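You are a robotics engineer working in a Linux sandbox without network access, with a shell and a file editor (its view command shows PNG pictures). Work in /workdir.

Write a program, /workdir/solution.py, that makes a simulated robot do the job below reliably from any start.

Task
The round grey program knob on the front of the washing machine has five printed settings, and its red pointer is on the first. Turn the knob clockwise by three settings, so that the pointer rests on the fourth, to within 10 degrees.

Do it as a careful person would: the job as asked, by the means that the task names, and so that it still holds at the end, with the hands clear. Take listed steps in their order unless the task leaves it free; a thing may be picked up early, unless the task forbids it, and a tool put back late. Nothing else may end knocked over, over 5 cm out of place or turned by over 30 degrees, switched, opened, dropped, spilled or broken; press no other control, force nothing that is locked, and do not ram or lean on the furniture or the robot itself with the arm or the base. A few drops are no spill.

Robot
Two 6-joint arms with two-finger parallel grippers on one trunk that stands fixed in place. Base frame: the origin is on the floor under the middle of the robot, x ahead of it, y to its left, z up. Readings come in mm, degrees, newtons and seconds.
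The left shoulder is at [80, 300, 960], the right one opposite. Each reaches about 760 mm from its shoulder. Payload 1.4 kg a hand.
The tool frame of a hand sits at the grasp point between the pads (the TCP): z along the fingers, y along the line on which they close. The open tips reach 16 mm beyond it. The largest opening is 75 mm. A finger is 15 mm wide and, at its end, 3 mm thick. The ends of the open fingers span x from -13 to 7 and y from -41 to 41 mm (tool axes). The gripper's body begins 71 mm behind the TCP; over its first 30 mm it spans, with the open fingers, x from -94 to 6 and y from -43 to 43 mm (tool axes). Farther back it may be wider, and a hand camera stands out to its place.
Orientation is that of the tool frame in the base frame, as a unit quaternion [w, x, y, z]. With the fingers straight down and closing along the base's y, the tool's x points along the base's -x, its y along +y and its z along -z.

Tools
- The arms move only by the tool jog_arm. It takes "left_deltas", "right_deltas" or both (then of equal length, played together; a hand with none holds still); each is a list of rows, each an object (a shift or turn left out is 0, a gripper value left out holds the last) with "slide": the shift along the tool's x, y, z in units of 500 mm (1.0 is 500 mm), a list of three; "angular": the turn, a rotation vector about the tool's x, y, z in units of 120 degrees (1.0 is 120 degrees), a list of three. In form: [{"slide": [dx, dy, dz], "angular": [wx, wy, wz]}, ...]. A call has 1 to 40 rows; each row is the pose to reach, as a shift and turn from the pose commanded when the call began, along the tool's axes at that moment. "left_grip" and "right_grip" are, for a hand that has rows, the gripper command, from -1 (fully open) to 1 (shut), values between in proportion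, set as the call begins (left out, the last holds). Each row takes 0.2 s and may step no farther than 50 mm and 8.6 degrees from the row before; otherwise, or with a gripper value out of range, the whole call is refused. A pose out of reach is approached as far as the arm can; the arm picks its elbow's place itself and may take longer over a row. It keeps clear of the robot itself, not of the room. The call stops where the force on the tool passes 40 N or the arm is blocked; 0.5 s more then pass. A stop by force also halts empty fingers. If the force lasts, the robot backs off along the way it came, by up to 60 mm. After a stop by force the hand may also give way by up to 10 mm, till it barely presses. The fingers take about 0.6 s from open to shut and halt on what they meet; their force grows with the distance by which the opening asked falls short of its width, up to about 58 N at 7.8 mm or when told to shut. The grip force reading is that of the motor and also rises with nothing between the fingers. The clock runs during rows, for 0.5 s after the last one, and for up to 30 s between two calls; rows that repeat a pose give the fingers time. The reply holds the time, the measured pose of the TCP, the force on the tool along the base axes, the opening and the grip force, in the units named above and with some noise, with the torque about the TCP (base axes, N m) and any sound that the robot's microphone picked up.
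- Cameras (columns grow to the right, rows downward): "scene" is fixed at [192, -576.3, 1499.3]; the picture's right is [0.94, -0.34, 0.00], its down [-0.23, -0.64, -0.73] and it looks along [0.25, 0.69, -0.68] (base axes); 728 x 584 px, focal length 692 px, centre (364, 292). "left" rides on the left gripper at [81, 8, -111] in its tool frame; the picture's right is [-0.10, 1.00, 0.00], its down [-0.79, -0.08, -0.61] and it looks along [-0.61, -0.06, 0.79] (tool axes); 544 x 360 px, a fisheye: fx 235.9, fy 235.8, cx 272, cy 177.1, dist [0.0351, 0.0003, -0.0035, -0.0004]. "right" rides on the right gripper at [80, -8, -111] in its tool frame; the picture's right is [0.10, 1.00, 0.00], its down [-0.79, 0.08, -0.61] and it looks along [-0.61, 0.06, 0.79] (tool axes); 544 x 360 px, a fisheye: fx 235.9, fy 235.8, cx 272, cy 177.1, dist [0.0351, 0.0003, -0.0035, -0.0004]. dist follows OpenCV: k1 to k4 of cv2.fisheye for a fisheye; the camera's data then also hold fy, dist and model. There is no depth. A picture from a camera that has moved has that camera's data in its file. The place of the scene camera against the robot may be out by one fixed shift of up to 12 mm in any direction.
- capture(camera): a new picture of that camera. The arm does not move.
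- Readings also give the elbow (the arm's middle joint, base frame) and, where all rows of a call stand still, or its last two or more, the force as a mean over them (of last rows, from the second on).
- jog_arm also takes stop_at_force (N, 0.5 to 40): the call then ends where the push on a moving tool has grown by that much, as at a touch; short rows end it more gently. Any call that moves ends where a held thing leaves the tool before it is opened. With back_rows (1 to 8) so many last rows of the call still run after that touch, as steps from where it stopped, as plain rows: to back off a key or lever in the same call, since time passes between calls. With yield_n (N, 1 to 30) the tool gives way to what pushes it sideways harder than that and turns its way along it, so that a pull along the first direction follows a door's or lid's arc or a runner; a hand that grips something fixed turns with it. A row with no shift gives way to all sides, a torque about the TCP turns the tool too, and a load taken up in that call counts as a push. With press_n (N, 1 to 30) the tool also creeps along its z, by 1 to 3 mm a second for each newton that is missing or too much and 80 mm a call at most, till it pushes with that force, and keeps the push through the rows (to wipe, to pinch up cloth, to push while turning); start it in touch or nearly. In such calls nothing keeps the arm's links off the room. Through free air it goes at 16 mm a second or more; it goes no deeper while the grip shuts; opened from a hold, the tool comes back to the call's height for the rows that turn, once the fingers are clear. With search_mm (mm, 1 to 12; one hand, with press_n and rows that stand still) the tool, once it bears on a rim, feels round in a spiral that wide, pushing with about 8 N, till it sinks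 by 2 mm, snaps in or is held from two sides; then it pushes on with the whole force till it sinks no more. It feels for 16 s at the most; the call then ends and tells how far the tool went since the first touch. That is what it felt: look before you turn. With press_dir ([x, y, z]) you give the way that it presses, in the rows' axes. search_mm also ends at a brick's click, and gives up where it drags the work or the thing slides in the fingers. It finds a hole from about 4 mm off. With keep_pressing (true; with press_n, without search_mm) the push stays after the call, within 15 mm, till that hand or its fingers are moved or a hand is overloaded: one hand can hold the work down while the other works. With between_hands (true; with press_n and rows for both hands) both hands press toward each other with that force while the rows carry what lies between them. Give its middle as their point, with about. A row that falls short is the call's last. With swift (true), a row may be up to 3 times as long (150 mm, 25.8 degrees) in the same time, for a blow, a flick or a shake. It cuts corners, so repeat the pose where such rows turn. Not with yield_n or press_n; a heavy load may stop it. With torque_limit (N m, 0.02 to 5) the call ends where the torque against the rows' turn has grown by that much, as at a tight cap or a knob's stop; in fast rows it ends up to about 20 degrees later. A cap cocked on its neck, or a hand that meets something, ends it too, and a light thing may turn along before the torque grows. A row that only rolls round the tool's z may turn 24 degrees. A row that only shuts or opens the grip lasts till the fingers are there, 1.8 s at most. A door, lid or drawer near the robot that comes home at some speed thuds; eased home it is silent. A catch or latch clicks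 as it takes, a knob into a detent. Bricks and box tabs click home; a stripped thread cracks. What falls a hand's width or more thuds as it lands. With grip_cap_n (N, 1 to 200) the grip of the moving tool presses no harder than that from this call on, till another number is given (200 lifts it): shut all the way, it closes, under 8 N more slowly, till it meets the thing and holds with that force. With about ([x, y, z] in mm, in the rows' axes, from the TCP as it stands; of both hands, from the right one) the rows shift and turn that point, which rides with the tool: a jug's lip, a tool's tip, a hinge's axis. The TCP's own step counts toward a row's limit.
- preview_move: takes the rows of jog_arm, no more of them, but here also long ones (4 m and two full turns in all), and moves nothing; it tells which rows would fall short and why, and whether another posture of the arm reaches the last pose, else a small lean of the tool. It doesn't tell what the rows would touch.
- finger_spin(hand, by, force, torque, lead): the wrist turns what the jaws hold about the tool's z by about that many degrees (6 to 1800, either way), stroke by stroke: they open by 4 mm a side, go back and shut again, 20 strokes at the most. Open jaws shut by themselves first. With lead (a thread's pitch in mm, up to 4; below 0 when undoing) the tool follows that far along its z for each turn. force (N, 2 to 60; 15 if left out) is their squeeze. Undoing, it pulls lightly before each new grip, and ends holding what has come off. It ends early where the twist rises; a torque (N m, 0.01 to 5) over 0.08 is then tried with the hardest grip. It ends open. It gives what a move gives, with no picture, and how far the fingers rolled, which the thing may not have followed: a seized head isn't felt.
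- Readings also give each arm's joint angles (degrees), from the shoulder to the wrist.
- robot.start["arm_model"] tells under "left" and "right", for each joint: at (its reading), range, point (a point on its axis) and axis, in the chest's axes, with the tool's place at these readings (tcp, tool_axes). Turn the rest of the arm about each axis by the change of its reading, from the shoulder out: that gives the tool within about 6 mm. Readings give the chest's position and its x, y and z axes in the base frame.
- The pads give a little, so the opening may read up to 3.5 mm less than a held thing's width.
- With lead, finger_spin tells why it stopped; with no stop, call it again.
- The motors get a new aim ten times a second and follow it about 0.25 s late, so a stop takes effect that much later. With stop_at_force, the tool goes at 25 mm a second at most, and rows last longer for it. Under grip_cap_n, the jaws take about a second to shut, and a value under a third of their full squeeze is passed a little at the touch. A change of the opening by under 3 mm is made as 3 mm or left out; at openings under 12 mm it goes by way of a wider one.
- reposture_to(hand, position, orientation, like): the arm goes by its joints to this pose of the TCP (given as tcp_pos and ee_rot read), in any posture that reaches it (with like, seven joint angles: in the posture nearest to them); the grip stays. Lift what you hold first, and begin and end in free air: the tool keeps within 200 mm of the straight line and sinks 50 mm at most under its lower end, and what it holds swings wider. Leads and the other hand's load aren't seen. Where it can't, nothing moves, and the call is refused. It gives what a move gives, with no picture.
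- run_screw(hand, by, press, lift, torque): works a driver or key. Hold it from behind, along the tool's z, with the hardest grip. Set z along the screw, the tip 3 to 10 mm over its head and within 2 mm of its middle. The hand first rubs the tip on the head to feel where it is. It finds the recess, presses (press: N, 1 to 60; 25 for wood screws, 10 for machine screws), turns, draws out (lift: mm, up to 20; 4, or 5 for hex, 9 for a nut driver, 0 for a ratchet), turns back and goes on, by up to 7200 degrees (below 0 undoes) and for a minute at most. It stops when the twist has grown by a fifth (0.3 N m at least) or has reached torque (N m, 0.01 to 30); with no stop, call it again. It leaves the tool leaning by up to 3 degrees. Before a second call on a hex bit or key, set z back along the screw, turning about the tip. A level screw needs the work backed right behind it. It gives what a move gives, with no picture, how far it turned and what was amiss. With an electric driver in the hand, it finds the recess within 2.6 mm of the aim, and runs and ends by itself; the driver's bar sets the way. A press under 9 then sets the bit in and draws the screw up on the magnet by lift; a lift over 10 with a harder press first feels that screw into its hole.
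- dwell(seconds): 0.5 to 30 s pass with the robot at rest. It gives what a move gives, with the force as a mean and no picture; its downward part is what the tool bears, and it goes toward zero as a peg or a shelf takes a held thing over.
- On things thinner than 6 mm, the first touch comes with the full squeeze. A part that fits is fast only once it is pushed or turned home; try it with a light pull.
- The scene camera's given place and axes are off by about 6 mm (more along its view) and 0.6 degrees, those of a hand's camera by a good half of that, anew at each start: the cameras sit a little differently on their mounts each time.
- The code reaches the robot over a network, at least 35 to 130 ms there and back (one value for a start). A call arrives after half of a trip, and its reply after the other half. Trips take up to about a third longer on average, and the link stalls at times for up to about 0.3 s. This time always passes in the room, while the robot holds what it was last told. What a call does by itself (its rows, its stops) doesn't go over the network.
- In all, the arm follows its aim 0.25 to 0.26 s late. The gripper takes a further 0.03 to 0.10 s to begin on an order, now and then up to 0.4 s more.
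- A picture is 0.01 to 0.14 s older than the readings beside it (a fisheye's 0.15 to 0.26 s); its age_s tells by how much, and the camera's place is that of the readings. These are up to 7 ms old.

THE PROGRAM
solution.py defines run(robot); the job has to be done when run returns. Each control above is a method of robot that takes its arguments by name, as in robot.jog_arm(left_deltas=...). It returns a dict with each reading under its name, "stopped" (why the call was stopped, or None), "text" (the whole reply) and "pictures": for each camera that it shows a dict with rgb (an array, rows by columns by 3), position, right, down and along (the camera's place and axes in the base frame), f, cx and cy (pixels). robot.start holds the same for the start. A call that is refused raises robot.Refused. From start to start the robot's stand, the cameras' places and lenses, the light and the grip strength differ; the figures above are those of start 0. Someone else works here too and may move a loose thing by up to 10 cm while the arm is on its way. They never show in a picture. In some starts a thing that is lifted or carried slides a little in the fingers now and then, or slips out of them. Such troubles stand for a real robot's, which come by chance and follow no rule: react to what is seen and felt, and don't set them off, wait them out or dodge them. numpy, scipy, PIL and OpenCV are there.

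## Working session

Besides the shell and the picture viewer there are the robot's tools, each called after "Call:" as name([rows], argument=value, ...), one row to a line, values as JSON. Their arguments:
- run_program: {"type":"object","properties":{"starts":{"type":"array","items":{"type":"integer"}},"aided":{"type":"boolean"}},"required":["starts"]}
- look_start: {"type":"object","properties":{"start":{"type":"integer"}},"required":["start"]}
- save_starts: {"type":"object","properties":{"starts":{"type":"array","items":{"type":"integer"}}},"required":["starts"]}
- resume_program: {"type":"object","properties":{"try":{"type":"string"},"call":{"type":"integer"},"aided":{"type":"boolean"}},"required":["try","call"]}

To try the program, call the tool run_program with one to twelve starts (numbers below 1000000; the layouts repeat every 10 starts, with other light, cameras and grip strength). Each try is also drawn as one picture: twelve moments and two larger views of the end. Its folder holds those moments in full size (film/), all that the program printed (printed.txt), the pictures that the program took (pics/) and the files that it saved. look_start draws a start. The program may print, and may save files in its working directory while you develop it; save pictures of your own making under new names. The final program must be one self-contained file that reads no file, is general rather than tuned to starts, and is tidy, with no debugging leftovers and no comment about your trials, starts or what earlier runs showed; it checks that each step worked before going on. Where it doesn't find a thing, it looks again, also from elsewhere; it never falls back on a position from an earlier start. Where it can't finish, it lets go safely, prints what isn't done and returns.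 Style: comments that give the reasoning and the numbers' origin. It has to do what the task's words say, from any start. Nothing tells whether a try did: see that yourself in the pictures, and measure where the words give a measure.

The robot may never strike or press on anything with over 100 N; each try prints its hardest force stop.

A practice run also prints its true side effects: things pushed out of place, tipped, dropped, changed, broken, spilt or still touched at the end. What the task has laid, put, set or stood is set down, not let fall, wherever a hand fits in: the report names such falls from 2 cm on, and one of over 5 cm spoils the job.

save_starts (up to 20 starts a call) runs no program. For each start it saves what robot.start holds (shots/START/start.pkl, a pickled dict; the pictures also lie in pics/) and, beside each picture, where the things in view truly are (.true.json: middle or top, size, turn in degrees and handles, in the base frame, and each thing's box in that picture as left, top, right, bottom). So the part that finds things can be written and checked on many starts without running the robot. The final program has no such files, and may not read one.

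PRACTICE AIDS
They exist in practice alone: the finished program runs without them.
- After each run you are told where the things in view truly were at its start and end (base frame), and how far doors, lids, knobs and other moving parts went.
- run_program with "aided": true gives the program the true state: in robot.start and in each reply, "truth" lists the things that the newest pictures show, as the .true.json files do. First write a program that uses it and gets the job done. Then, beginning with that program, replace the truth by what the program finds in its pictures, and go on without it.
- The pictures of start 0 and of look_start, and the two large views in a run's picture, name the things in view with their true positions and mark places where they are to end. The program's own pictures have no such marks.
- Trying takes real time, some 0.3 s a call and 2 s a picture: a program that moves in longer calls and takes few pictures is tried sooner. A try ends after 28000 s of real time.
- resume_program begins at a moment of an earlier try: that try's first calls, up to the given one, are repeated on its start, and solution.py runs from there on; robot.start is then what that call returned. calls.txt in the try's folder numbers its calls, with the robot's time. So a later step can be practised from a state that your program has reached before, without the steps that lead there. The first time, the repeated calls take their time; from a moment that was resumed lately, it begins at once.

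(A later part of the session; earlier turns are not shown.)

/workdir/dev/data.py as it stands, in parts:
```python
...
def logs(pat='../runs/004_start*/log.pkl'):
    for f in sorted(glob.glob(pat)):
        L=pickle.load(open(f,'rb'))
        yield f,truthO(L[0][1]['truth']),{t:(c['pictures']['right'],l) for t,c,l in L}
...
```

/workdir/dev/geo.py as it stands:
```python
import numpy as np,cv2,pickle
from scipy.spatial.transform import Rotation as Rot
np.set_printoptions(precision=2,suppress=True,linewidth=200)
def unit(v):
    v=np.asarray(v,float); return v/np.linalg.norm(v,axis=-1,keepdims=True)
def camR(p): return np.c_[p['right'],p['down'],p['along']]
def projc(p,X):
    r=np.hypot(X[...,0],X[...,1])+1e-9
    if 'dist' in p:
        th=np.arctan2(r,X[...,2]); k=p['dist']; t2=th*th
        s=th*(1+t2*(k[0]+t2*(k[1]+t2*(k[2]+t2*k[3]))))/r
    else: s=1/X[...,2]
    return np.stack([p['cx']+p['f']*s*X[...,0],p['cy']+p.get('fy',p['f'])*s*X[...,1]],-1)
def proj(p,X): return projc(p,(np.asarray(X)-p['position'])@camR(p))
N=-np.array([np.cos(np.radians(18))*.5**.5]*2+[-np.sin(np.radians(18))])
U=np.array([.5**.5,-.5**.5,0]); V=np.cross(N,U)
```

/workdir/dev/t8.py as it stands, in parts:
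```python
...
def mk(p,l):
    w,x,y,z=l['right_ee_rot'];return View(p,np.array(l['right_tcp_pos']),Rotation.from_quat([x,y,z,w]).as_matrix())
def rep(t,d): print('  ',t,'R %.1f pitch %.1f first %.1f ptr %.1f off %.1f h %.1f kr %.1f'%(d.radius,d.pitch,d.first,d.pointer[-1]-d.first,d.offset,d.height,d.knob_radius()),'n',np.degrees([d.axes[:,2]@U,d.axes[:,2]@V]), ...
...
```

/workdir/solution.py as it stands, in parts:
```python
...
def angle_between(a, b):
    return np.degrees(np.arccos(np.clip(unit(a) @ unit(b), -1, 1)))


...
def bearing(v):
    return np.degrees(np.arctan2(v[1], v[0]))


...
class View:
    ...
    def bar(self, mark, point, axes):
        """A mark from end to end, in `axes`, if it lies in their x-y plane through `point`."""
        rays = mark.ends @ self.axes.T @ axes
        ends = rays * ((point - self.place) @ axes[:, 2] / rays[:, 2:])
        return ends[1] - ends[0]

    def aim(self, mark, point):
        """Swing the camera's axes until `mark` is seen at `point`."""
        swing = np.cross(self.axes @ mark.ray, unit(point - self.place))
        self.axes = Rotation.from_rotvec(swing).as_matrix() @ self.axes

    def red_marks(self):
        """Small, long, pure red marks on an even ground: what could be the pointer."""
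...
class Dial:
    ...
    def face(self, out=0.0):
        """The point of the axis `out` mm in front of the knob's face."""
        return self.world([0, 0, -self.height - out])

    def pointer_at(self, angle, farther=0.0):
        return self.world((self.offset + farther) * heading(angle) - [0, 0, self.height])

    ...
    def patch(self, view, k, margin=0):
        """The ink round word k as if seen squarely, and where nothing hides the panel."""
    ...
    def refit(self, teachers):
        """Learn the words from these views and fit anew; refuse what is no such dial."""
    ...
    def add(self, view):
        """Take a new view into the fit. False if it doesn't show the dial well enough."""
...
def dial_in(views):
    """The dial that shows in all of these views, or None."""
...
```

```bash
cd /workdir; cat solution.py
```

```text
"""Turn a washing machine's program knob from its first setting to its fourth.

The right hand's camera looks for a red pointer with five printed words round
it. The joint readings may be several degrees off, so the dial and the camera's
poses are fitted together from all pictures, and the hand steers by that fit.
The knob is turned in short strokes, and after each one the pointer is read
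against the printed words. Units are mm and degrees.
"""
import itertools
from collections import namedtuple

import cv2
import numpy as np
from scipy import ndimage, optimize
from scipy.spatial.transform import Rotation

# The task: five settings, three steps clockwise, to within 10 degrees.
SETTINGS, STEPS, TOLERANCE = 5, 3, 10.0
# The pointer can be read to about a degree; this leaves most of the tolerance spare.
GOOD_ENOUGH = 2.5

# From the robot's description.
SHOULDER = np.array([80.0, -300.0, 960.0])
ARM_REACH = 760.0
OPENING = 75.0
TIP_AHEAD = 16.0
SLIDE_UNIT, TURN_UNIT = 500.0, 120.0
# The corners of the open fingers that stand out farthest in the hand's picture
# (tool axes): the middle of the 3 mm thick ends, on their rounded camera side.
FINGERTIPS = np.array([[4.5, -39.2, TIP_AHEAD], [4.5, 39.2, TIP_AHEAD]])

# Where the search looks: (yaw, pitch, camera height over the shoulder). It begins
# towards the middle of the robot's front; the fisheye covers 60 degrees to each side.
STATIONS = [(35, -8, 40), (45, -24, 110), (25, 8, -10), (-10, -8, 40), (60, -8, 70)]
# Camera distance for measuring the dial: the tips, 150 mm from the camera, stay 80 mm off.
SURVEY_DISTANCE = 230.0
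# Rolled by half of this to either side, the gripper's body and camera keep within
# 80 mm of the knob's axis sideways, clear of whatever sticks out beside the knob.
LONGEST_STROKE = 56.0
# Gap between fingertips and panel: more than 2 % of scale error at the tips' 150 mm.
PANEL_GAP = 6.0
# A firm hold, yet at a knob's radius the pads slip before they can force it.
GRIP_N, TORQUE_LIMIT = 22.0, 1.0
# Above the 15 N that joint friction alone can show in the force reading.
TOUCH_N = 18.0
# Three strokes do the job; the rest are for trimming and for second attempts.
MOST_STROKES = 9

Mark = namedtuple("Mark", "pixel slope ray ends")
Ring = namedtuple("Ring", "score origin axes first pitch radius bar")


class Trouble(Exception):
    """A step did not work out."""


# ---------------------------------------------------------------- geometry

def unit(v):
    return np.asarray(v, float) / np.linalg.norm(v, axis=-1, keepdims=True)


def turn(rotvec):
    return Rotation.from_rotvec(rotvec, degrees=True).as_matrix()


def turn_between(axes, other):
    """The rotation vector, in `axes`, that takes them to `other`."""
    return Rotation.from_matrix(axes.T @ other).as_rotvec(degrees=True)


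def angle_between(a, b):
    return np.degrees(np.arccos(np.clip(unit(a) @ unit(b), -1, 1)))


def level_axes(ahead):
    """Axes with z ahead, y to the left and x down: a turn about z looks clockwise."""
    z = unit(ahead)
    y = unit(np.cross([0, 0, 1], z))
    return np.column_stack([np.cross(y, z), y, z])


def heading(angle):
    a = np.radians(angle)
    return np.stack([np.cos(a), np.sin(a), np.zeros_like(a)], axis=-1)


def bearing(v):
    return np.degrees(np.arctan2(v[1], v[0]))


def crossing(places, rays):
    """The point nearest to all of the given lines."""
    across = [np.eye(3) - np.outer(r, r) for r in rays]
    return np.linalg.lstsq(sum(across), sum(a @ p for a, p in zip(across, places)), rcond=None)[0]


def square(half, step):
    """A grid of points in the x-y plane, round the origin."""
    t = np.arange(-half, half + step / 2, step)
    return np.stack(np.broadcast_arrays(t[:, None], t[None, :], 0.0), axis=-1)


# ---------------------------------------------------------------- pictures

def above_surroundings(channel):
    """A log colour ratio less its local median, which cancels light and colour cast."""
    levels = np.clip(channel * 100 + 128.5, 0, 255).astype(np.uint8)
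    return channel - (cv2.medianBlur(levels, 15).astype(np.float32) - 128) / 100


class View:
    """A fisheye picture. `place` and `axes` start as read and are corrected by the fit."""

    def __init__(self, picture, tool_place, tool_axes):
        self.place = self.read_place = np.array(picture["position"], float)
        axes = np.column_stack([picture[key] for key in ("right", "down", "along")])
        self.axes = self.read_axes = Rotation.from_matrix(axes).as_matrix()
        self.tool_place, self.tool_axes = tool_place, tool_axes
        self.focal = np.array([picture["f"], picture["fy"]])
        self.middle = np.array([picture["cx"], picture["cy"]]) - 0.5
        k1, k2, k3, k4 = picture["dist"]
        self.lens = np.poly1d([k4, 0, k3, 0, k2, 0, k1, 0, 1, 0])

        # The small offsets keep the grain of dark pixels out of the ratios.
        rgb = picture["rgb"].astype(np.float32)
        self.grey = rgb.mean(axis=2) / max(np.percentile(rgb, 90), 1)
        r, g, b = np.log(cv2.GaussianBlur(rgb, (0, 0), 0.7) + 25).transpose(2, 0, 1)
        self.red, self.yellow = above_surroundings(r - g), above_surroundings(g - b)
        # Ink: by what share a pixel is darker than its ground, for strokes under 7 px.
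        soft = cv2.GaussianBlur(self.grey, (0, 0), 0.6) + 0.05
        self.ink = 1 - soft / cv2.morphologyEx(soft, cv2.MORPH_CLOSE, np.ones((7, 7)))
        self.ink[ndimage.binary_dilation(self.red > 0.12, iterations=2)] = 0
        self.unhidden = np.ones_like(self.ink)
        # What the dial's fit uses: the pointer, the words' pixels, and the count of
        # strokes made before this picture.
        self.mark, self.words, self.phase = None, {}, 0

    def project(self, p):
        """Pixels of points given in the camera's own axes."""
        off = np.hypot(p[..., 0], p[..., 1]) + 1e-9
        scale = self.lens(np.arctan2(off, p[..., 2])) / off
        return self.middle + self.focal * p[..., :2] * scale[..., None]

    def pixels(self, points):
        return self.project((points - self.place) @ self.axes)

    def rays(self, pixels):
        """Directions, in the camera's own axes, of pixels."""
        p = (pixels - self.middle) / self.focal
        off = np.linalg.norm(p, axis=-1, keepdims=True) + 1e-9
        table = np.linspace(0, 1.5, 300)
        angle = np.interp(off, self.lens(table), table)
        return np.concatenate([p / off * np.sin(angle), np.cos(angle)], axis=-1)

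    def sample(self, image, points):
        at = self.pixels(points).astype(np.float32)
        return cv2.remap(image, at[..., 0], at[..., 1], cv2.INTER_LINEAR)

    def bar(self, mark, point, axes):
        """A mark from end to end, in `axes`, if it lies in their x-y plane through `point`."""
        rays = mark.ends @ self.axes.T @ axes
        ends = rays * ((point - self.place) @ axes[:, 2] / rays[:, 2:])
        return ends[1] - ends[0]

    def aim(self, mark, point):
        """Swing the camera's axes until `mark` is seen at `point`."""
        swing = np.cross(self.axes @ mark.ray, unit(point - self.place))
        self.axes = Rotation.from_rotvec(swing).as_matrix() @ self.axes

    def red_marks(self):
        """Small, long, pure red marks on an even ground: what could be the pointer."""
        # Grain stays under 0.07; a pointer one pixel wide still reaches 0.2.
        blobs, _ = ndimage.label(self.red > 0.07, np.ones((3, 3)))
        marks = []
        for index, box in enumerate(ndimage.find_objects(blobs), 1):
            box = tuple(slice(max(s.start - 5, 0), s.stop + 5) for s in box)
            blob, red = blobs[box] == index, self.red[box]
            peak = red[blob].max()
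            core = blob & (red > 0.4 * peak)
            if peak < 0.12 or core.sum() < 5:
                continue
            away = ndimage.distance_transform_edt(~core)
            low, ground, high = np.percentile(self.grey[box][(away > 2) & (away <= 4.5)], [25, 50, 75])
            orange = abs(self.yellow[box][core].mean()) > 0.25 * peak
            if orange or ground < 0.1 or high - low > 0.7 * ground:
                continue
            rays = self.rays(np.argwhere(core)[:, ::-1] + [box[1].start, box[0].start])
            ray = unit(np.average(rays, axis=0, weights=red[core]))
            spread, ways = np.linalg.eigh(np.cov(rays.T, aweights=red[core]))
            if spread[2] > 2 * spread[1]:
                # A bar of length L has the variance L * L / 12.
                ends = ray + np.outer([-0.5, 0.5], ways[:, 2] * np.sqrt(12 * spread[2]))
                slope = unit(self.project(ends[1]) - self.project(ends[0]))
                marks.append(Mark(self.project(ray), slope, ray, ends))
        return marks


def find_ring(view, mark, point):
    """The best ring of evenly spaced words round a red mark that points at the first."""
    axes = level_axes(point - view.place)
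    bar = view.bar(mark, point, axes)
    # A 2 mm map across the line of sight, blurred so that a word becomes one blob.
    step, half = 2, 96
    ink = cv2.GaussianBlur(view.sample(view.ink, point + square(half, step) @ axes.T), (0, 0), 1.3)
    # The ranges take in household dials; the middle is free by 30 mm, for the
    # pointer's own radius and its parallax.
    shapes = np.array(list(itertools.product(
        bearing(bar) + np.array([-7, 0, 7, 173, 180, 187]), range(26, 73, 2), range(26, 62, 2))))
    first, pitch, radius = shapes.T[..., None]
    spots = radius[..., None] * heading(first + pitch * np.arange(-0.5, SETTINGS, 0.5))
    corners = np.round((spots[..., :2] + half - 30) / step).astype(int)
    windows = np.lib.stride_tricks.sliding_window_view(ink, (60 // step + 1,) * 2)
    seen = windows[corners[..., 0], corners[..., 1]]
    # Each word must beat the gaps beside it, which the knob's dark rim doesn't.
    contrast = np.maximum(seen[:, 1::2] - np.maximum(seen[:, :-1:2], seen[:, 2::2]), 0)
    score = np.exp(np.log(contrast + 0.003).mean(axis=1))
    best, i, j = np.unravel_index(score.argmax(), score.shape)
    origin = point + axes @ [i * step - 30, j * step - 30, 0]
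    return Ring(score.max(), origin, axes, *shapes[best], np.linalg.norm(bar))


# ---------------------------------------------------------------- the dial

class Dial:
    """The knob and its words, fitted together with the poses of the views.

    `origin` is where the knob's axis meets the panel, and z of `axes` runs into
    the panel. The words lie `radius` from the axis, `pitch` degrees apart from
    `first` on. The pointer is a bar with its middle `offset` from the axis and
    `height` above the panel; `pointer` holds its angle after each stroke.
    """

    GRAIN = 0.5   # mm a sample in the words' patches, finer than any view's pixels
    LEEWAY = 7    # how far from its expected place a word is looked for

    def __init__(self, views, ring):
        """Begin with a ring that was found in the first of the views."""
        self.views, self.axes, self.bar = list(views), ring.axes, ring.bar
        self.first, self.pitch, self.radius = ring.first, ring.pitch, ring.radius
        # Only starting values for the fit: a knob's usual proportions.
        self.offset, self.height = ring.bar, 0.5 * ring.radius
        self.origin = ring.origin + self.height * ring.axes[:, 2]
        self.words = self.even_words()
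        self.pointer = [ring.first]
        self.bias = np.zeros(3)
        self.window, self.prints = 0, []
        for teachers in (views[:1], views, views):
            self.refit(teachers)

    def even_words(self):
        return self.radius * heading(self.first + self.pitch * np.arange(SETTINGS))

    def world(self, points):
        return self.origin + np.asarray(points) @ self.axes.T

    def face(self, out=0.0):
        """The point of the axis `out` mm in front of the knob's face."""
        return self.world([0, 0, -self.height - out])

    def pointer_at(self, angle, farther=0.0):
        return self.world((self.offset + farther) * heading(angle) - [0, 0, self.height])

    def knob_radius(self):
        """The pointer ends about 3 mm short of the rounded rim."""
        return self.offset + self.bar / 2 + 3

    def left_to_turn(self):
        return self.first + STEPS * self.pitch - self.pointer[-1]

    def patch(self, view, k, margin=0):
        """The ink round word k as if seen squarely, and where nothing hides the panel."""
        around = square(self.window + margin, self.GRAIN)
        spots = self.words[k] + around
        eye = (view.place - self.origin) @ self.axes
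        # The line of sight drifts by `lean` while it rises to the knob's height.
        lean = (eye - spots)[..., :2] * self.height / -eye[2]
        part = np.clip(-(spots[..., :2] * lean).sum(-1) / ((lean ** 2).sum(-1) + 1e-9), 0, 1)
        nearest = np.linalg.norm(spots[..., :2] + part[..., None] * lean, axis=-1)
        blur = 1 + 1.5 * np.linalg.norm(eye) / view.focal[0]
        clear = (nearest > self.knob_radius() + blur) & (np.linalg.norm(around, axis=-1) < self.window)
        clear &= view.sample(view.unhidden, self.world(spots)) > 0.99
        return view.sample(view.ink, self.world(spots)), clear

    def learn(self, views):
        """Take each word's look from these views; their median drops glare in one of them."""
        self.window = round(0.9 * self.radius * np.sin(np.radians(self.pitch / 2)))
        self.prints = []
        around = square(self.window, self.GRAIN)
        for k in range(SETTINGS):
            for recentre in (True, True, False):
                inks, clear = map(np.array, zip(*(self.patch(view, k) for view in views)))
                ink = np.ma.median(np.ma.array(inks, mask=~clear), axis=0).filled(0).astype(np.float32)
                soft = cv2.GaussianBlur(ink, (0, 0), 1.5 / self.GRAIN)
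                inner = np.linalg.norm(around, axis=-1) < self.window / 2
                if soft[inner].max() < 0.03:
                    raise Trouble("a printed setting can't be made out")
                if recentre:
                    # Only blobs that reach the middle count, not scraps of the knob's rim.
                    blobs, _ = ndimage.label(soft > 0.45 * soft[inner].max())
                    self.words[k] += around[np.isin(blobs, blobs[inner & (blobs > 0)])].mean(axis=0)
            self.prints.append((ink, clear.any(axis=0)))

    def match(self, view):
        """Find in a view the pixel of each word of which at least half shows."""
        view.words = {}
        for k, (ink, known) in enumerate(self.prints):
            clear = self.patch(view, k)[1] & known
            if ink[clear].sum() < 0.5 * ink.sum():
                continue
            fit = cv2.matchTemplate(self.patch(view, k, self.LEEWAY)[0], ink, cv2.TM_CCOEFF_NORMED,
                                    mask=clear.astype(np.float32))
            fit = np.nan_to_num(fit, posinf=0, neginf=0)
            i, j = np.unravel_index(fit.argmax(), fit.shape)
            if fit[i, j] < 0.6 or not (0 < i < len(fit) - 1 and 0 < j < len(fit) - 1):
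< truncated lines 317-358 >
...      shifts.ravel() / 2])                                   # and some millimetres

        start = np.concatenate(
            [self.origin, [0, 0], self.bias, [self.first, self.pitch, self.radius, self.offset, self.height],
             self.words[:, :2].ravel(), self.pointer]
            + [np.append(turn_between(v.read_axes, v.axes), v.place - v.read_place) for v in views])
        fit = optimize.least_squares(misfits, start, loss="soft_l1", f_scale=1.5, max_nfev=40, ftol=1e-4)
        return 0.2 * np.abs(misfits(fit.x)[:seen.size]).reshape(len(views), -1).max(axis=1)

    def refit(self, teachers):
        """Learn the words from these views and fit anew; refuse what is no such dial."""
        self.learn(teachers)
        for view in self.views:
            self.match(view)
        self.adjust()
        self.bar = np.median([np.linalg.norm(v.bar(v.mark, self.face(), self.axes)) for v in teachers])
        if not (15 < self.radius < 75 and 15 < self.pitch < 80 and 0 < self.height < 60):
            raise Trouble("the marks round the red one don't make a dial")

    def check(self):
        """Make sure that this is the task's dial, and that its knob fits between the fingers."""
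        words = sum(len(view.words) for view in self.views) / len(self.views)
        uneven = np.linalg.norm(self.words - self.even_words(), axis=1).max()
        if (words < 3.9 or uneven > 3 or self.height < 8 or abs(self.pointer[0] - self.first) > 15
                or not 10 < self.knob_radius() < min(self.radius, OPENING / 2 - 3)):
            raise Trouble("what was seen is no knob with its pointer on the first of five settings")

    def add(self, view):
        """Take a new view into the fit. False if it doesn't show the dial well enough."""
        # The readings are off by much the same as in the view before.
        last = self.views[-1]
        view.place = view.read_place + last.place - last.read_place
        view.axes = view.read_axes @ last.read_axes.T @ last.axes
        view.phase = len(self.pointer) - 1
        expected = (self.face() - view.place) @ view.axes
        marks = [m for m in view.red_marks() if angle_between(m.ray, expected) < 14]
        if not marks:
            return False
        view.mark = min(marks, key=lambda m: angle_between(m.ray, expected))
        # A bar looks the same after half a turn, and no stroke is even a quarter.
        angle = bearing(view.bar(view.mark, self.face(), self.axes))
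        angle = self.pointer[-1] + (angle - self.pointer[-1] + 90) % 180 - 90
        view.aim(view.mark, self.pointer_at(angle))
        self.match(view)
        if len(view.words) < 3:
            return False
        if view.phase != last.phase:
            self.pointer[-1] = angle
        self.views.append(view)
        self.adjust()
        self.match(view)
        if self.adjust()[-1] < 1.5 and len(view.words) >= 3:
            return True
        self.views.pop()
        self.adjust()
        return False


def dial_in(views):
    """The dial that shows in all of these views, or None."""
    candidates = []
    for marks in itertools.product(*(view.red_marks() for view in views)):
        rays = [view.read_axes @ mark.ray for view, mark in zip(views, marks)]
        point = crossing([view.read_place for view in views], rays)
        miss = max(angle_between(ray, point - view.read_place) for view, ray in zip(views, rays))
        # So short a baseline gives the distance to about a fifth.
        if miss < 2.5 and 350 < np.linalg.norm(point - SHOULDER) < 1.2 * ARM_REACH:
            rings = [find_ring(view, mark, point) for view, mark in zip(views, marks)]
            candidates += [(ring, k, marks, point) for k, ring in enumerate(rings)]
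    for ring, k, marks, point in sorted(candidates, key=lambda c: -c[0].score):
        # Black words on white score about 0.2 even when blurred.
        if ring.score < 0.07:
            break
        for view, mark in zip(views, marks):
            view.place, view.axes, view.mark = view.read_place, view.read_axes, mark
            view.aim(mark, point)
        try:
            dial = Dial(views[k:] + views[:k], ring)
            dial.check()
            return dial
        except Trouble:
            for view in views:
                view.place, view.axes = view.read_place, view.read_axes
    return None


# ---------------------------------------------------------------- the hand

class Hand:
    """The right hand. Its pose is the reading, corrected by the latest fitted view."""

    def __init__(self, robot):
        self.robot, self.reply = robot, robot.start
        self.shift, self.twist = np.zeros(3), np.eye(3)
        first = View(robot.start["pictures"]["right"], *self.reading())
        self.views = [first]
        self.eye = (first.place - first.tool_place) @ first.tool_axes
        self.unhidden = first.unhidden
        self.at_knob = False

    def reading(self):
        w, x, y, z = self.reply["right_ee_rot"]
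        return np.array(self.reply["right_tcp_pos"]), Rotation.from_quat([x, y, z, w]).as_matrix()

    def pose(self):
        place, axes = self.reading()
        return place + self.shift, axes @ self.twist

    def trust(self, view):
        self.twist = view.tool_axes.T @ view.axes @ view.read_axes.T @ view.tool_axes
        self.shift = view.place - view.tool_axes @ self.twist @ self.eye - view.tool_place

    def jog(self, slide=(0, 0, 0), angular=(0, 0, 0), step=25.0, **options):
        """Shift and turn in the tool's axes, in rows well under the 50 mm and 8.6 degrees allowed."""
        slide, angular = np.array(slide, float), np.array(angular, float)
        count = int(np.clip(np.ceil(max(np.linalg.norm(slide) / step, np.linalg.norm(angular) / 5)), 1, 39))
        # The last row is repeated: the arm trails by 0.25 s, and a picture is as old again.
        rows = [{"slide": (slide * part / SLIDE_UNIT).tolist(), "angular": (angular * part / TURN_UNIT).tolist()}
                for part in np.minimum(np.arange(1, count + 2) / count, 1)]
        self.reply = self.robot.jog_arm(right_deltas=rows, **options)
        return self.reply["stopped"]

    def go(self, place, axes, within=20.0, **options):
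        """Go to a pose; joint friction leaves the hand short, so the rest is asked for again."""
        for _ in range(4):
            now_place, now_axes = self.pose()
            stopped = self.jog((place - now_place) @ self.reading()[1], turn_between(now_axes, axes), **options)
            if stopped:
                raise Trouble(f"the hand was stopped on its way ({stopped})")
            if np.linalg.norm(place - self.pose()[0]) < within:
                break

    def face_camera(self, camera_place, target):
        """Put the camera there, with the target well clear of the fingers in its picture."""
        # The tips show 33 degrees off the tool's z, the picture's edge about 5 degrees beyond z.
        axes = level_axes(target - camera_place) @ turn([0, 14, 0])
        self.go(camera_place - axes @ self.eye, axes)

    def look(self):
        view = View(self.robot.capture(camera="right")["pictures"]["right"], *self.reading())
        view.place = view.read_place = view.tool_place + view.tool_axes @ self.eye
        view.unhidden = self.unhidden
        self.views.append(view)
        return view

    def calibrate(self):
        """Find where the camera sits on its mount, from where it sees the open fingertips."""
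        # The room changes behind the fingers, so only they are dark in all views.
        brightest = np.max([view.grey for view in self.views], axis=0)
        view = self.views[0]
        rays = []
        for tip in FINGERTIPS:
            spots = view.tool_place + (tip + square(18, 0.2)) @ view.tool_axes.T
            patch = view.sample(brightest, spots)
            blobs, _ = ndimage.label(patch < np.percentile(patch, [3, 70]).mean())
            if not blobs[0].any():
                raise Trouble("the fingertips can't be made out")
            # The finger enters at the first row; its tip is its last millimetre (5 rows).
            finger = blobs == np.bincount(blobs[0][blobs[0] > 0]).argmax()
            finger[:max(np.nonzero(finger)[0].max() - 4, 0)] = False
            rays.append(unit(spots[finger].mean(axis=0) - view.place) @ view.tool_axes)
        eye = crossing(FINGERTIPS, rays)
        if np.linalg.norm(eye - (view.place - view.tool_place) @ view.tool_axes) > 25:
            raise Trouble("the fingertips aren't seen where they should be")
        self.eye = eye
        self.unhidden = (~ndimage.binary_dilation(brightest < 0.35, iterations=4)).astype(np.float32)
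        for view in self.views[1:]:
            view.read_place = view.tool_place + view.tool_axes @ eye

    def grip(self, command):
        """Shut (1) or open (-1) the fingers, and give their opening once they are at rest."""
        for _ in range(4):
            before = self.reply["right_opening"]
            self.jog(right_grip=command, grip_cap_n=GRIP_N)
            if abs(self.reply["right_opening"] - before) < 1:
                break
        return self.reply["right_opening"]

    def let_go(self):
        """Open, and draw straight back until the tips are well off the knob."""
        if self.at_knob:
            if self.grip(-1) < OPENING - 5:
                raise Trouble("the fingers don't open")
            self.jog((0, 0, -55), step=12)
            self.at_knob = False


# ---------------------------------------------------------------- the job

def sight(hand, dial):
    """Add a view to the fit. If glare or a finger spoils it, look from a little way off."""
    place, axes = hand.pose()
    for aside in (None, (0, -20, -25), (0, 20, -40), (-25, 0, -60)):
        if aside:
            hand.go(place + axes @ aside, axes)
        if dial.add(hand.look()):
            hand.trust(dial.views[-1])
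            return
    raise Trouble("the knob's pointer and settings can't be seen")


def look_at(hand, dial, distance, slant=(0, 0, 0)):
    """View the dial from `distance`, along its axis turned by `slant`."""
    hand.face_camera(dial.face() - distance * dial.axes @ turn(slant)[:, 2], dial.face())
    sight(hand, dial)


def search(hand, yaw, pitch, height):
    """Look one way from three places side by side, no farther out than the hand is at rest."""
    ahead, left, up = heading(yaw), heading(yaw + 90), np.array([0, 0, 1])
    views = []
    for aside, rise in ((-150, 0), (-90, 30), (-30, 0)):
        place = SHOULDER + 170 * ahead + aside * left + (height + rise) * up
        hand.face_camera(place, place + ahead + np.tan(np.radians(pitch)) * up)
        views.append(hand.look())
    return dial_in(views)


def survey(hand, dial):
    """Measure the dial from near by: in two steps, as its distance is only roughly known."""
    hand.trust(dial.views[-1])
    look_at(hand, dial, SURVEY_DISTANCE + 100)
    dial.refit(dial.views[-1:])
    # 16 degrees to each side give the parallax, and the knob still hides little of the words.
    for slant in (-16, 16, 0):
        look_at(hand, dial, SURVEY_DISTANCE, (slant, 0, 0))
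    hand.calibrate()
    for _ in range(2):
        dial.refit(dial.views[-3:])
    dial.check()
    hand.trust(dial.views[-1])


def find_dial(hand):
    reason = "no red pointer with five settings round it was seen within reach"
    for station in STATIONS:
        try:
            dial = search(hand, *station)
            if dial:
                survey(hand, dial)
                return dial
        except Trouble as trouble:
            reason = trouble
    raise Trouble(reason)


def next_stroke(dial):
    """What is left to turn, shared out evenly among as few strokes as will do."""
    left = dial.left_to_turn()
    return left / max(np.ceil(abs(left) / LONGEST_STROKE), 1)


def take_knob(hand, dial, roll):
    """Bring the fingers round the knob, along its axis, and shut them on it."""
    def axes():
        return dial.axes @ turn([0, 0, roll])

    # Always forwards, so that friction holds the joints back the same way throughout.
    for out in (65, 32):
        hand.go(dial.face(out), axes(), within=6)
        sight(hand, dial)
    # The TCP goes no deeper than 4 mm past the face, so the knob lies between the pads.
    place = dial.face(max(TIP_AHEAD + PANEL_GAP - dial.height, -4))
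    hand.at_knob = True
    hand.go(place, axes(), within=2, step=8, stop_at_force=TOUCH_N)
    # The pads are 15 mm wide, and must cover the knob's middle.
    if np.linalg.norm(place - hand.pose()[0]) > 6:
        raise Trouble("the hand doesn't get to the knob")
    # The ribs add to the knob's width, and the pads give by up to 3.5 mm.
    if abs(hand.grip(1) - 2 * dial.knob_radius()) > 12:
        raise Trouble("the fingers didn't shut on the knob")


def set_knob(hand, dial):
    """Turn stroke by stroke until a view along the axis shows the pointer on its setting."""
    # By how much the knob falls short of the wrist: joint friction and the pads' give.
    slack, idle = 0.0, 0
    for _ in range(MOST_STROKES):
        before = dial.left_to_turn()
        try:
            take_knob(hand, dial, -next_stroke(dial) / 2)
            angle = next_stroke(dial)
            roll = angle + np.sign(angle) * slack
            before = dial.left_to_turn()
            dial.pointer.append(dial.pointer[-1] + angle)
            hand.jog(angular=(0, 0, roll), torque_limit=TORQUE_LIMIT)
            hand.let_go()
            sight(hand, dial)
            # More than a few degrees is a slip, which needn't happen again.
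            slack = np.clip(np.sign(angle) * (roll - dial.pointer[-1] + dial.pointer[-2]), 0, 4)
            if abs(dial.left_to_turn()) < GOOD_ENOUGH:
                look_at(hand, dial, SURVEY_DISTANCE)
        except Trouble as trouble:
            print(f"Looking again, since {trouble}.")
            hand.let_go()
            look_at(hand, dial, SURVEY_DISTANCE)
        print(f"The pointer has {dial.left_to_turn():.1f} degrees to go.")
        idle = idle + 1 if abs(dial.left_to_turn()) > abs(before) - 1 else 0
        if abs(dial.left_to_turn()) < GOOD_ENOUGH or idle == 3:
            break
    if abs(dial.left_to_turn()) > TOLERANCE:
        raise Trouble(f"the pointer stays {dial.left_to_turn():.0f} degrees short of the fourth setting")


def run(robot):
    hand = Hand(robot)
    try:
        dial = find_dial(hand)
        print(f"Found the knob at {np.round(dial.face())}, its settings {dial.pitch:.1f} degrees apart.")
        set_knob(hand, dial)
        hand.jog((0, 0, -70))
        print("Done: the pointer rests on the fourth setting, and the hand is clear.")
    except (Trouble, robot.Refused) as trouble:
        print(f"Not done: the knob isn't confirmed on its fourth setting, since {trouble}.")
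        try:
            hand.let_go()
        except (Trouble, robot.Refused) as further:
            print(f"The hand is still at the knob, since {further}.")
```

```bash
cd /workdir/dev; ls; cat t8.py data.py; ls ../runs ../runs/004_start1 ../runs/004_start1/pics
```

```text
a.png
b.png
data.py
geo.py
lib_explore.py
per.py
sc0.png
sc12.png
sc16.png
sc4.png
sc8.png
t1.py
t2.py
t3.py
t4.py
t5.py
t6.py
t7.py
t8.py
import sys; sys.path.insert(0,'..')
from solution import *
from data import *
import time
np.set_printoptions(precision=1,suppress=True,linewidth=200)
def mk(p,l):
    w,x,y,z=l['right_ee_rot'];return View(p,np.array(l['right_tcp_pos']),Rotation.from_quat([x,y,z,w]).as_matrix())
def rep(t,d): print('  ',t,'R %.1f pitch %.1f first %.1f ptr %.1f off %.1f h %.1f kr %.1f'%(d.radius,d.pitch,d.first,d.pointer[-1]-d.first,d.offset,d.height,d.knob_radius()),'n',np.degrees([d.axes[:,2]@U,d.axes[:,2]@V]),'o',d.origin-O,''.join(str(len(v.words)) for v in d.views))
class R: pass
if __name__=='__main__':
  for f,O,L in logs():
    t0=time.time()
    r=R(); r.start=dict(L['start'][1],pictures={'right':L['start'][0]}); h=Hand(r)
    vs=[mk(*L[t]) for t in ('s0','s1')]; h.views+=vs
    d=dial_in(vs); print(f,'%.1f'%(time.time()-t0))
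    if not d: continue
    rep('s',d)
    for t in ('a0_0','b-18_0','b18_0','b0_0'):
        v=mk(*L[t]); h.views.append(v); assert d.add(v)
        if t=='a0_0': d.refit(d.views[-1:])
    e=h.eye; h.calibrate()
    for _ in range(2): d.refit(d.views[-3:])
    d.check(); rep('b',d)
    for t in ('p-25','p0','p25'):
        v=mk(*L[t]); v.place=v.read_place=v.tool_place+v.tool_axes@h.eye; v.unhidden=h.unhidden; assert d.add(v)
    rep('p',d); print('   eye',h.eye-e,d.adjust())
import pickle,json,glob,numpy as np
from geo import N,U,V
def truthO(things):
    p=np.array([x for x in things if 'dial' in x['name']][0]['pivot'])
    c=np.array([[607.3,102.6,907.7],[678.0,102.6,907.7],[642.7,67.2,907.7]])
    return c[np.argmin(np.linalg.norm(c-p,axis=1))]
def logs(pat='../runs/004_start*/log.pkl'):
    for f in sorted(glob.glob(pat)):
        L=pickle.load(open(f,'rb'))
        yield f,truthO(L[0][1]['truth']),{t:(c['pictures']['right'],l) for t,c,l in L}
def starts():
    for d in sorted(glob.glob('../shots/*'),key=lambda s:int(s.split('/')[-1])):
        s=pickle.load(open(d+'/start.pkl','rb'))
        yield d,truthO(json.load(open(d+'/pics/000_scene.true.json'))['things']),s
def ptr(O,a=-100): return O+23*N+16*(np.sin(np.radians(a))*U+np.cos(np.radians(a))*V)
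../runs:
002_start0
003_start0
004_start1
004_start2
004_start3
004_start4
004_start5
004_start6

../runs/004_start1:
calls.txt
film
film.png
log.pkl
pics
printed.txt
solution.py

../runs/004_start1/pics:
000_left.json
000_left.png
000_right.json
000_right.png
000_scene.json
000_scene.png
002_right.json
002_right.png
005_right.json
005_right.png
007_right.json
007_right.png
009_right.json
009_right.png
012_right.json
012_right.png
014_right.json
014_right.png
016_right.json
016_right.png
018_right.json
018_right.png
021_right.json
021_right.png
023_right.json
023_right.png
025_right.json
025_right.png
027_right.json
027_right.png
030_right.json
030_right.png
```

```bash
cd /workdir; sed -n 312,362p solution.py; cat dev/lib_explore.py dev/geo.py
```

```text
                                    mask=clear.astype(np.float32))
            fit = np.nan_to_num(fit, posinf=0, neginf=0)
            i, j = np.unravel_index(fit.argmax(), fit.shape)
            if fit[i, j] < 0.6 or not (0 < i < len(fit) - 1 and 0 < j < len(fit) - 1):
                continue
            # The tops of the parabolas through the best sample and its neighbours.
            top = [n + (a - c) / (2 * (a - 2 * b + c) - 1e-9)
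                   for n, (a, b, c) in ((i, fit[i - 1:i + 2, j]), (j, fit[i, j - 1:j + 2]))]
            shift = np.append(np.array(top) * self.GRAIN - self.LEEWAY, 0)
            view.words[k] = view.pixels(self.world(self.words[k] + shift))

    def adjust(self):
        """Fit dial and camera poses to all that was seen. Gives each view's misfit in pixels."""
        views, old_axes = self.views, self.axes
        seen = np.array([[v.words.get(k, (np.nan, np.nan)) for k in range(SETTINGS)] + [v.mark.pixel]
                         for v in views])
        found = ~np.isnan(seen)
        slopes = np.array([v.mark.slope for v in views])
        phases = [v.phase for v in views]
        read_places = np.array([v.read_place for v in views])
        read_axes = np.array([v.read_axes for v in views])
        cuts = np.cumsum([3, 2, 3, 5, 2 * SETTINGS, len(self.pointer)])

        def misfits(x):
            self.origin, tilt, self.bias, shape, words, pointer, errors = np.split(x, cuts)
            self.axes = level_axes(old_axes @ turn([*tilt, 0])[:, 2])
            self.first, self.pitch, self.radius, self.offset, self.height = shape
            self.words = np.column_stack([words.reshape(-1, 2), np.zeros(SETTINGS)])
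            self.pointer = list(pointer)
            swings, shifts = np.hsplit(errors.reshape(-1, 6), 2)
            places, axes = read_places + shifts, read_axes @ turn(swings)
            for view, view_place, view_axes in zip(views, places, axes):
                view.place, view.axes = view_place, view_axes
            points = np.concatenate([np.broadcast_to(self.world(self.words), (len(views), SETTINGS, 3)),
                                     self.pointer_at(pointer[phases])[:, None],
                                     self.pointer_at(pointer[phases], 1)[:, None]], axis=1)
            at = views[0].project((points - places[:, None]) @ axes)
            slope = unit(at[:, -1] - at[:, -2])
            # Each misfit is divided by the size that it may well have.
            return np.concatenate([
                np.where(found, at[:, :-1] - seen, 0).ravel() / 0.2,   # a blob's middle, px
                np.degrees(slope[:, 0] * slopes[:, 1] - slope[:, 1] * slopes[:, 0]) / 1.5,
                (self.words - self.even_words()).ravel() / 0.6,        # lopsided lettering
                self.bias / 4,                                         # readings: 2 to 6 degrees off,
                (swings - self.bias).ravel() / 0.8,                    # little of it new in each view,
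                shifts.ravel() / 2])                                   # and some millimetres

        start = np.concatenate(
            [self.origin, [0, 0], self.bias, [self.first, self.pitch, self.radius, self.offset, self.height],
             self.words[:, :2].ravel(), self.pointer]
            + [np.append(turn_between(v.read_axes, v.axes), v.place - v.read_place) for v in views])
import numpy as np, pickle, time
from scipy.spatial.transform import Rotation as Rot
np.set_printoptions(precision=1,suppress=True,linewidth=200)
def unit(v):
    v=np.asarray(v,float); return v/np.linalg.norm(v)
class Arm:
    def __init__(s,robot,side='right'):
        s.r=robot; s.side=side; s.last=robot.start; s.log=[]
    def pose(s):
        w,x,y,z=s.last[s.side+'_ee_rot']
        return np.array(s.last[s.side+'_tcp_pos']),Rot.from_quat([x,y,z,w]).as_matrix()
    def rows(s,p,R,step=25,ang=6):
        p0,R0=s.pose()
        d=R0.T@(p-p0); w=Rot.from_matrix(R0.T@R).as_rotvec(degrees=True)
        n=int(max(1,np.ceil(np.linalg.norm(d)/step),np.ceil(np.linalg.norm(w)/ang)))
        return [{'slide':list(d*k/n/500),'angular':list(w*k/n/120)} for k in range(1,n+1)]
    def jog(s,rows,**kw):
        s.last=s.r.jog_arm(**{s.side+'_deltas':rows},**kw); s.show(); return s.last
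    def move(s,p,R,step=25,ang=6,**kw):
        s.jog(s.rows(p,R,step,ang),**kw)
        p1,R1=s.pose(); print('   err',p1-p,Rot.from_matrix(R.T@R1).as_rotvec(degrees=True))
    def show(s):
        l=s.last;k=s.side
        print('t',l['time'],'p',l[k+'_tcp_pos'],'F',l[k+'_force'],'T',l[k+'_ft_torque'],'o',l[k+'_opening'],l[k+'_finger_force'],'q',l[k+'_joint angles'],l['stopped'],list(l.get('pictures',{})))
    def snap(s,tag):
        c=s.r.capture(camera=s.side)
        s.log.append((tag,c,s.last)); return c
    def save(s): pickle.dump(s.log,open('log.pkl','wb'))
def frame(z,roll=0):
    z=unit(z); y=unit(np.cross([0,0,1],z)); x=np.cross(y,z)
    return np.c_[x,y,z]@Rot.from_euler('z',roll,degrees=True).as_matrix()
def dial(rep):
    t=rep['truth']; t=t['things'] if isinstance(t,dict) else t
    return [x for x in t if 'dial' in x['name']][0]
import numpy as np,cv2,pickle
from scipy.spatial.transform import Rotation as Rot
np.set_printoptions(precision=2,suppress=True,linewidth=200)
def unit(v):
    v=np.asarray(v,float); return v/np.linalg.norm(v,axis=-1,keepdims=True)
def camR(p): return np.c_[p['right'],p['down'],p['along']]
def projc(p,X):
    r=np.hypot(X[...,0],X[...,1])+1e-9
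    if 'dist' in p:
        th=np.arctan2(r,X[...,2]); k=p['dist']; t2=th*th
        s=th*(1+t2*(k[0]+t2*(k[1]+t2*(k[2]+t2*k[3]))))/r
    else: s=1/X[...,2]
    return np.stack([p['cx']+p['f']*s*X[...,0],p['cy']+p.get('fy',p['f'])*s*X[...,1]],-1)
def proj(p,X): return projc(p,(np.asarray(X)-p['position'])@camR(p))
N=-np.array([np.cos(np.radians(18))*.5**.5]*2+[-np.sin(np.radians(18))])
U=np.array([.5**.5,-.5**.5,0]); V=np.cross(N,U)
```

```bash
cd /workdir; cat runs/004_start1/solution.py | tail -50; cd dev; python3 t8.py
```

```text
        return np.array(s.last[s.side+'_tcp_pos']),Rot.from_quat([x,y,z,w]).as_matrix()
    def rows(s,p,R,step=25,ang=6):
        p0,R0=s.pose()
        d=R0.T@(p-p0); w=Rot.from_matrix(R0.T@R).as_rotvec(degrees=True)
        n=int(max(1,np.ceil(np.linalg.norm(d)/step),np.ceil(np.linalg.norm(w)/ang)))
        return [{'slide':list(d*k/n/500),'angular':list(w*k/n/120)} for k in range(1,n+1)]
    def jog(s,rows,**kw):
        s.last=s.r.jog_arm(**{s.side+'_deltas':rows},**kw); s.show(); return s.last
    def move(s,p,R,step=25,ang=6,**kw):
        s.jog(s.rows(p,R,step,ang),**kw)
        p1,R1=s.pose(); print('   err',p1-p,Rot.from_matrix(R.T@R1).as_rotvec(degrees=True))
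    def show(s):
        l=s.last;k=s.side
        print('t',l['time'],'p',l[k+'_tcp_pos'],'F',l[k+'_force'],'T',l[k+'_ft_torque'],'o',l[k+'_opening'],l[k+'_finger_force'],'q',l[k+'_joint angles'],l['stopped'],list(l.get('pictures',{})))
    def snap(s,tag):
        c=s.r.capture(camera=s.side)
        s.log.append((tag,c,s.last)); return c
    def save(s): pickle.dump(s.log,open('log.pkl','wb'))
def frame(z,roll=0):
    z=unit(z); y=unit(np.cross([0,0,1],z)); x=np.cross(y,z)
    return np.c_[x,y,z]@Rot.from_euler('z',roll,degrees=True).as_matrix()
def dial(rep):
    t=rep['truth']; t=t['things'] if isinstance(t,dict) else t
    return [x for x in t if 'dial' in x['name']][0]
CAM=np.array([80,-8,-111.])
def view(C,T):
    R=frame(np.array(T)-C)@Rot.from_euler('y',14,degrees=True).as_matrix()
    return C-R@CAM,R
def around(T,look,D,az,el):
    B=frame(look)
    d=B@Rot.from_euler('xy',[az,el],degrees=True).as_matrix()[:,2]
    return view(T-D*d,T)
def run(robot):
    a=Arm(robot)
    a.log.append(('start',{'pictures':robot.start['pictures'],'truth':robot.start['truth']},{k:v for k,v in robot.start.items() if k!='pictures'}))
    try: d=dial(robot.start)
    except Exception: return
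    K=np.array(d['centre']); ax=unit(d['axis']); F=K-ax*12
    C=np.array([300,-330,1000.])
    for i,c in enumerate((C,C+[-40,90,30])):
        a.move(*view(c,c+[np.cos(.6),np.sin(.6),-.15])); a.snap('s%d'%i)
    P=F+np.array([-11,11,-3])
    for az,el in ((0,0),(12,0),(0,14),(-12,0)):
        a.move(*around(P,P-c,330,az,el)); a.snap('a%d_%d'%(az,el))
    for az,el in ((-18,0),(0,20),(18,0),(0,0)):
        a.move(*around(F,ax,230,az,el)); a.snap('b%d_%d'%(az,el))
    for roll in (-25,0,25):
        a.move(F-ax*50,frame(ax,roll)); a.snap('p%d'%roll)
    a.move(F-ax*150,frame(ax))
    a.save()
../runs/004_start1/log.pkl 0.7
   s R 38.7 pitch 48.9 first 81.1 ptr -3.8 off 13.8 h 19.1 kr 23.7 n [ 2.8 -4.4] o [ -9.8 -14.7 -13.6] 55Traceback (most recent call last):
  File "/workdir/dev/t8.py", line 19, in <module>
    v=mk(*L[t]); h.views.append(v); assert d.add(v)
                                           ~~~~~^^^
AssertionError
```

```bash
cd /workdir/dev; cat > t9.py <<'E'
from t8 import *
import solution
def dbg_add(self, view):
    last = self.views[-1]
    view.place = view.read_place + last.place - last.read_place
    view.axes = view.read_axes @ last.read_axes.T @ last.axes
    view.phase = len(self.pointer) - 1
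    expected = (self.face() - view.place) @ view.axes
    ms=view.red_marks()
    print('marks',[(m.pixel,round(angle_between(m.ray,expected),1)) for m in ms])
    marks = [m for m in ms if angle_between(m.ray, expected) < 14]
    view.mark = min(marks, key=lambda m: angle_between(m.ray, expected))
    angle = bearing(view.bar(view.mark, self.face(), self.axes))
    angle = self.pointer[-1] + (angle - self.pointer[-1] + 90) % 180 - 90
    view.aim(view.mark, self.pointer_at(angle))
    ims=[]
    for k,(ink,known) in enumerate(self.prints):
        clear = self.patch(view, k)[1] & known
        P=self.patch(view, k, self.LEEWAY)[0]
        fit = cv2.matchTemplate(P, ink, cv2.TM_CCOEFF_NORMED,mask=clear.astype(np.float32))
        print(k,ink[clear].sum()/ink.sum(),fit.max(),np.unravel_index(fit.argmax(),fit.shape))
        m=(len(P)-len(ink))//2
        ims.append(np.vstack([np.pad(ink,m),np.pad(clear*.5,m),P]))
    cv2.imwrite('a.png',cv2.resize(np.clip(np.hstack(ims)*500,0,255),None,fx=2,fy=2))
f,O,L=next(logs())
vs=[mk(*L[t]) for t in ('s0','s1')]
d=dial_in(vs)
for t in ('a0_0','b-18_0','b18_0','b0_0'):
    v=mk(*L[t]); ok=d.add(v); print(t,ok,len(v.words))
    if not ok: dbg_add(d,v); break
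    rep(t,d)
    if t=='a0_0': d.refit(d.views[-1:]); rep('refit',d)
E
python3 t9.py
```

```text
a0_0 True 5Traceback (most recent call last):
  File "/workdir/dev/t9.py", line 31, in <module>
    rep(t,d)
    ~~~^^^^^
  File "/workdir/dev/t8.py", line 8, in rep
    def rep(t,d): print('  ',t,'R %.1f pitch %.1f first %.1f ptr %.1f off %.1f h %.1f kr %.1f'%(d.radius,d.pitch,d.first,d.pointer[-1]-d.first,d.offset,d.height,d.knob_radius()),'n',np.degrees([d.axes[:,2]@U,d.axes[:,2]@V]),'o',d.origin-O,''.join(str(len(v.words)) for v in d.views))
                                                                                                                                                                                                                                             ^
NameError: name 'O' is not defined
```

```bash
cd /workdir/dev; sed -i 's/^def rep(t,d):/def rep(t,d,O):/; s/rep(\(.[sbp].\),d)/rep(\1,d,O)/' t8.py; sed -i 's/rep(t,d)/rep(t,d,O)/; s/rep(.refit.,d)/rep("refit",d,O)/' t9.py; python3 t9.py
```

```text
a0_0 True 5
   a0_0 R 39.7 pitch 48.5 first 82.0 ptr -3.8 off 13.4 h 23.9 kr 23.3 n [ 3.6 -0. ] o [10.5 -9.5 17.2] 555
   refit R 41.3 pitch 48.1 first 82.8 ptr -4.4 off 13.6 h 25.4 kr 23.0 n [ 3.4 -1.6] o [12.4 -6.1 13.6] 555
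b-18_0 True 5
   b-18_0 R 40.1 pitch 49.1 first 82.7 ptr -0.9 off 13.5 h 20.2 kr 23.0 n [ 1.2 -2.4] o [ 0.3 -5.3 -6.9] 5555
b18_0 False 5
marks [(array([279.3,  92.2]), np.float64(2.5)), (array([  1. , 163.3]), np.float64(64.4)), (array([246.1, 204.5]), np.float64(29.4)), (array([410.2, 221. ]), np.float64(46.1))]
0 1.0000001 0.92544156 (np.int64(15), np.int64(15))
1 1.0 0.8376302 (np.int64(16), np.int64(15))
2 1.0 0.8983995 (np.int64(16), np.int64(15))
3 0.9811636 0.931595 (np.int64(15), np.int64(14))
4 0.86860955 0.71526885 (np.int64(15), np.int64(25))[ WARN:0@1.735] global loadsave.cpp:1063 imwrite_ Unsupported depth image for selected encoder is fallbacked to CV_8U.
```

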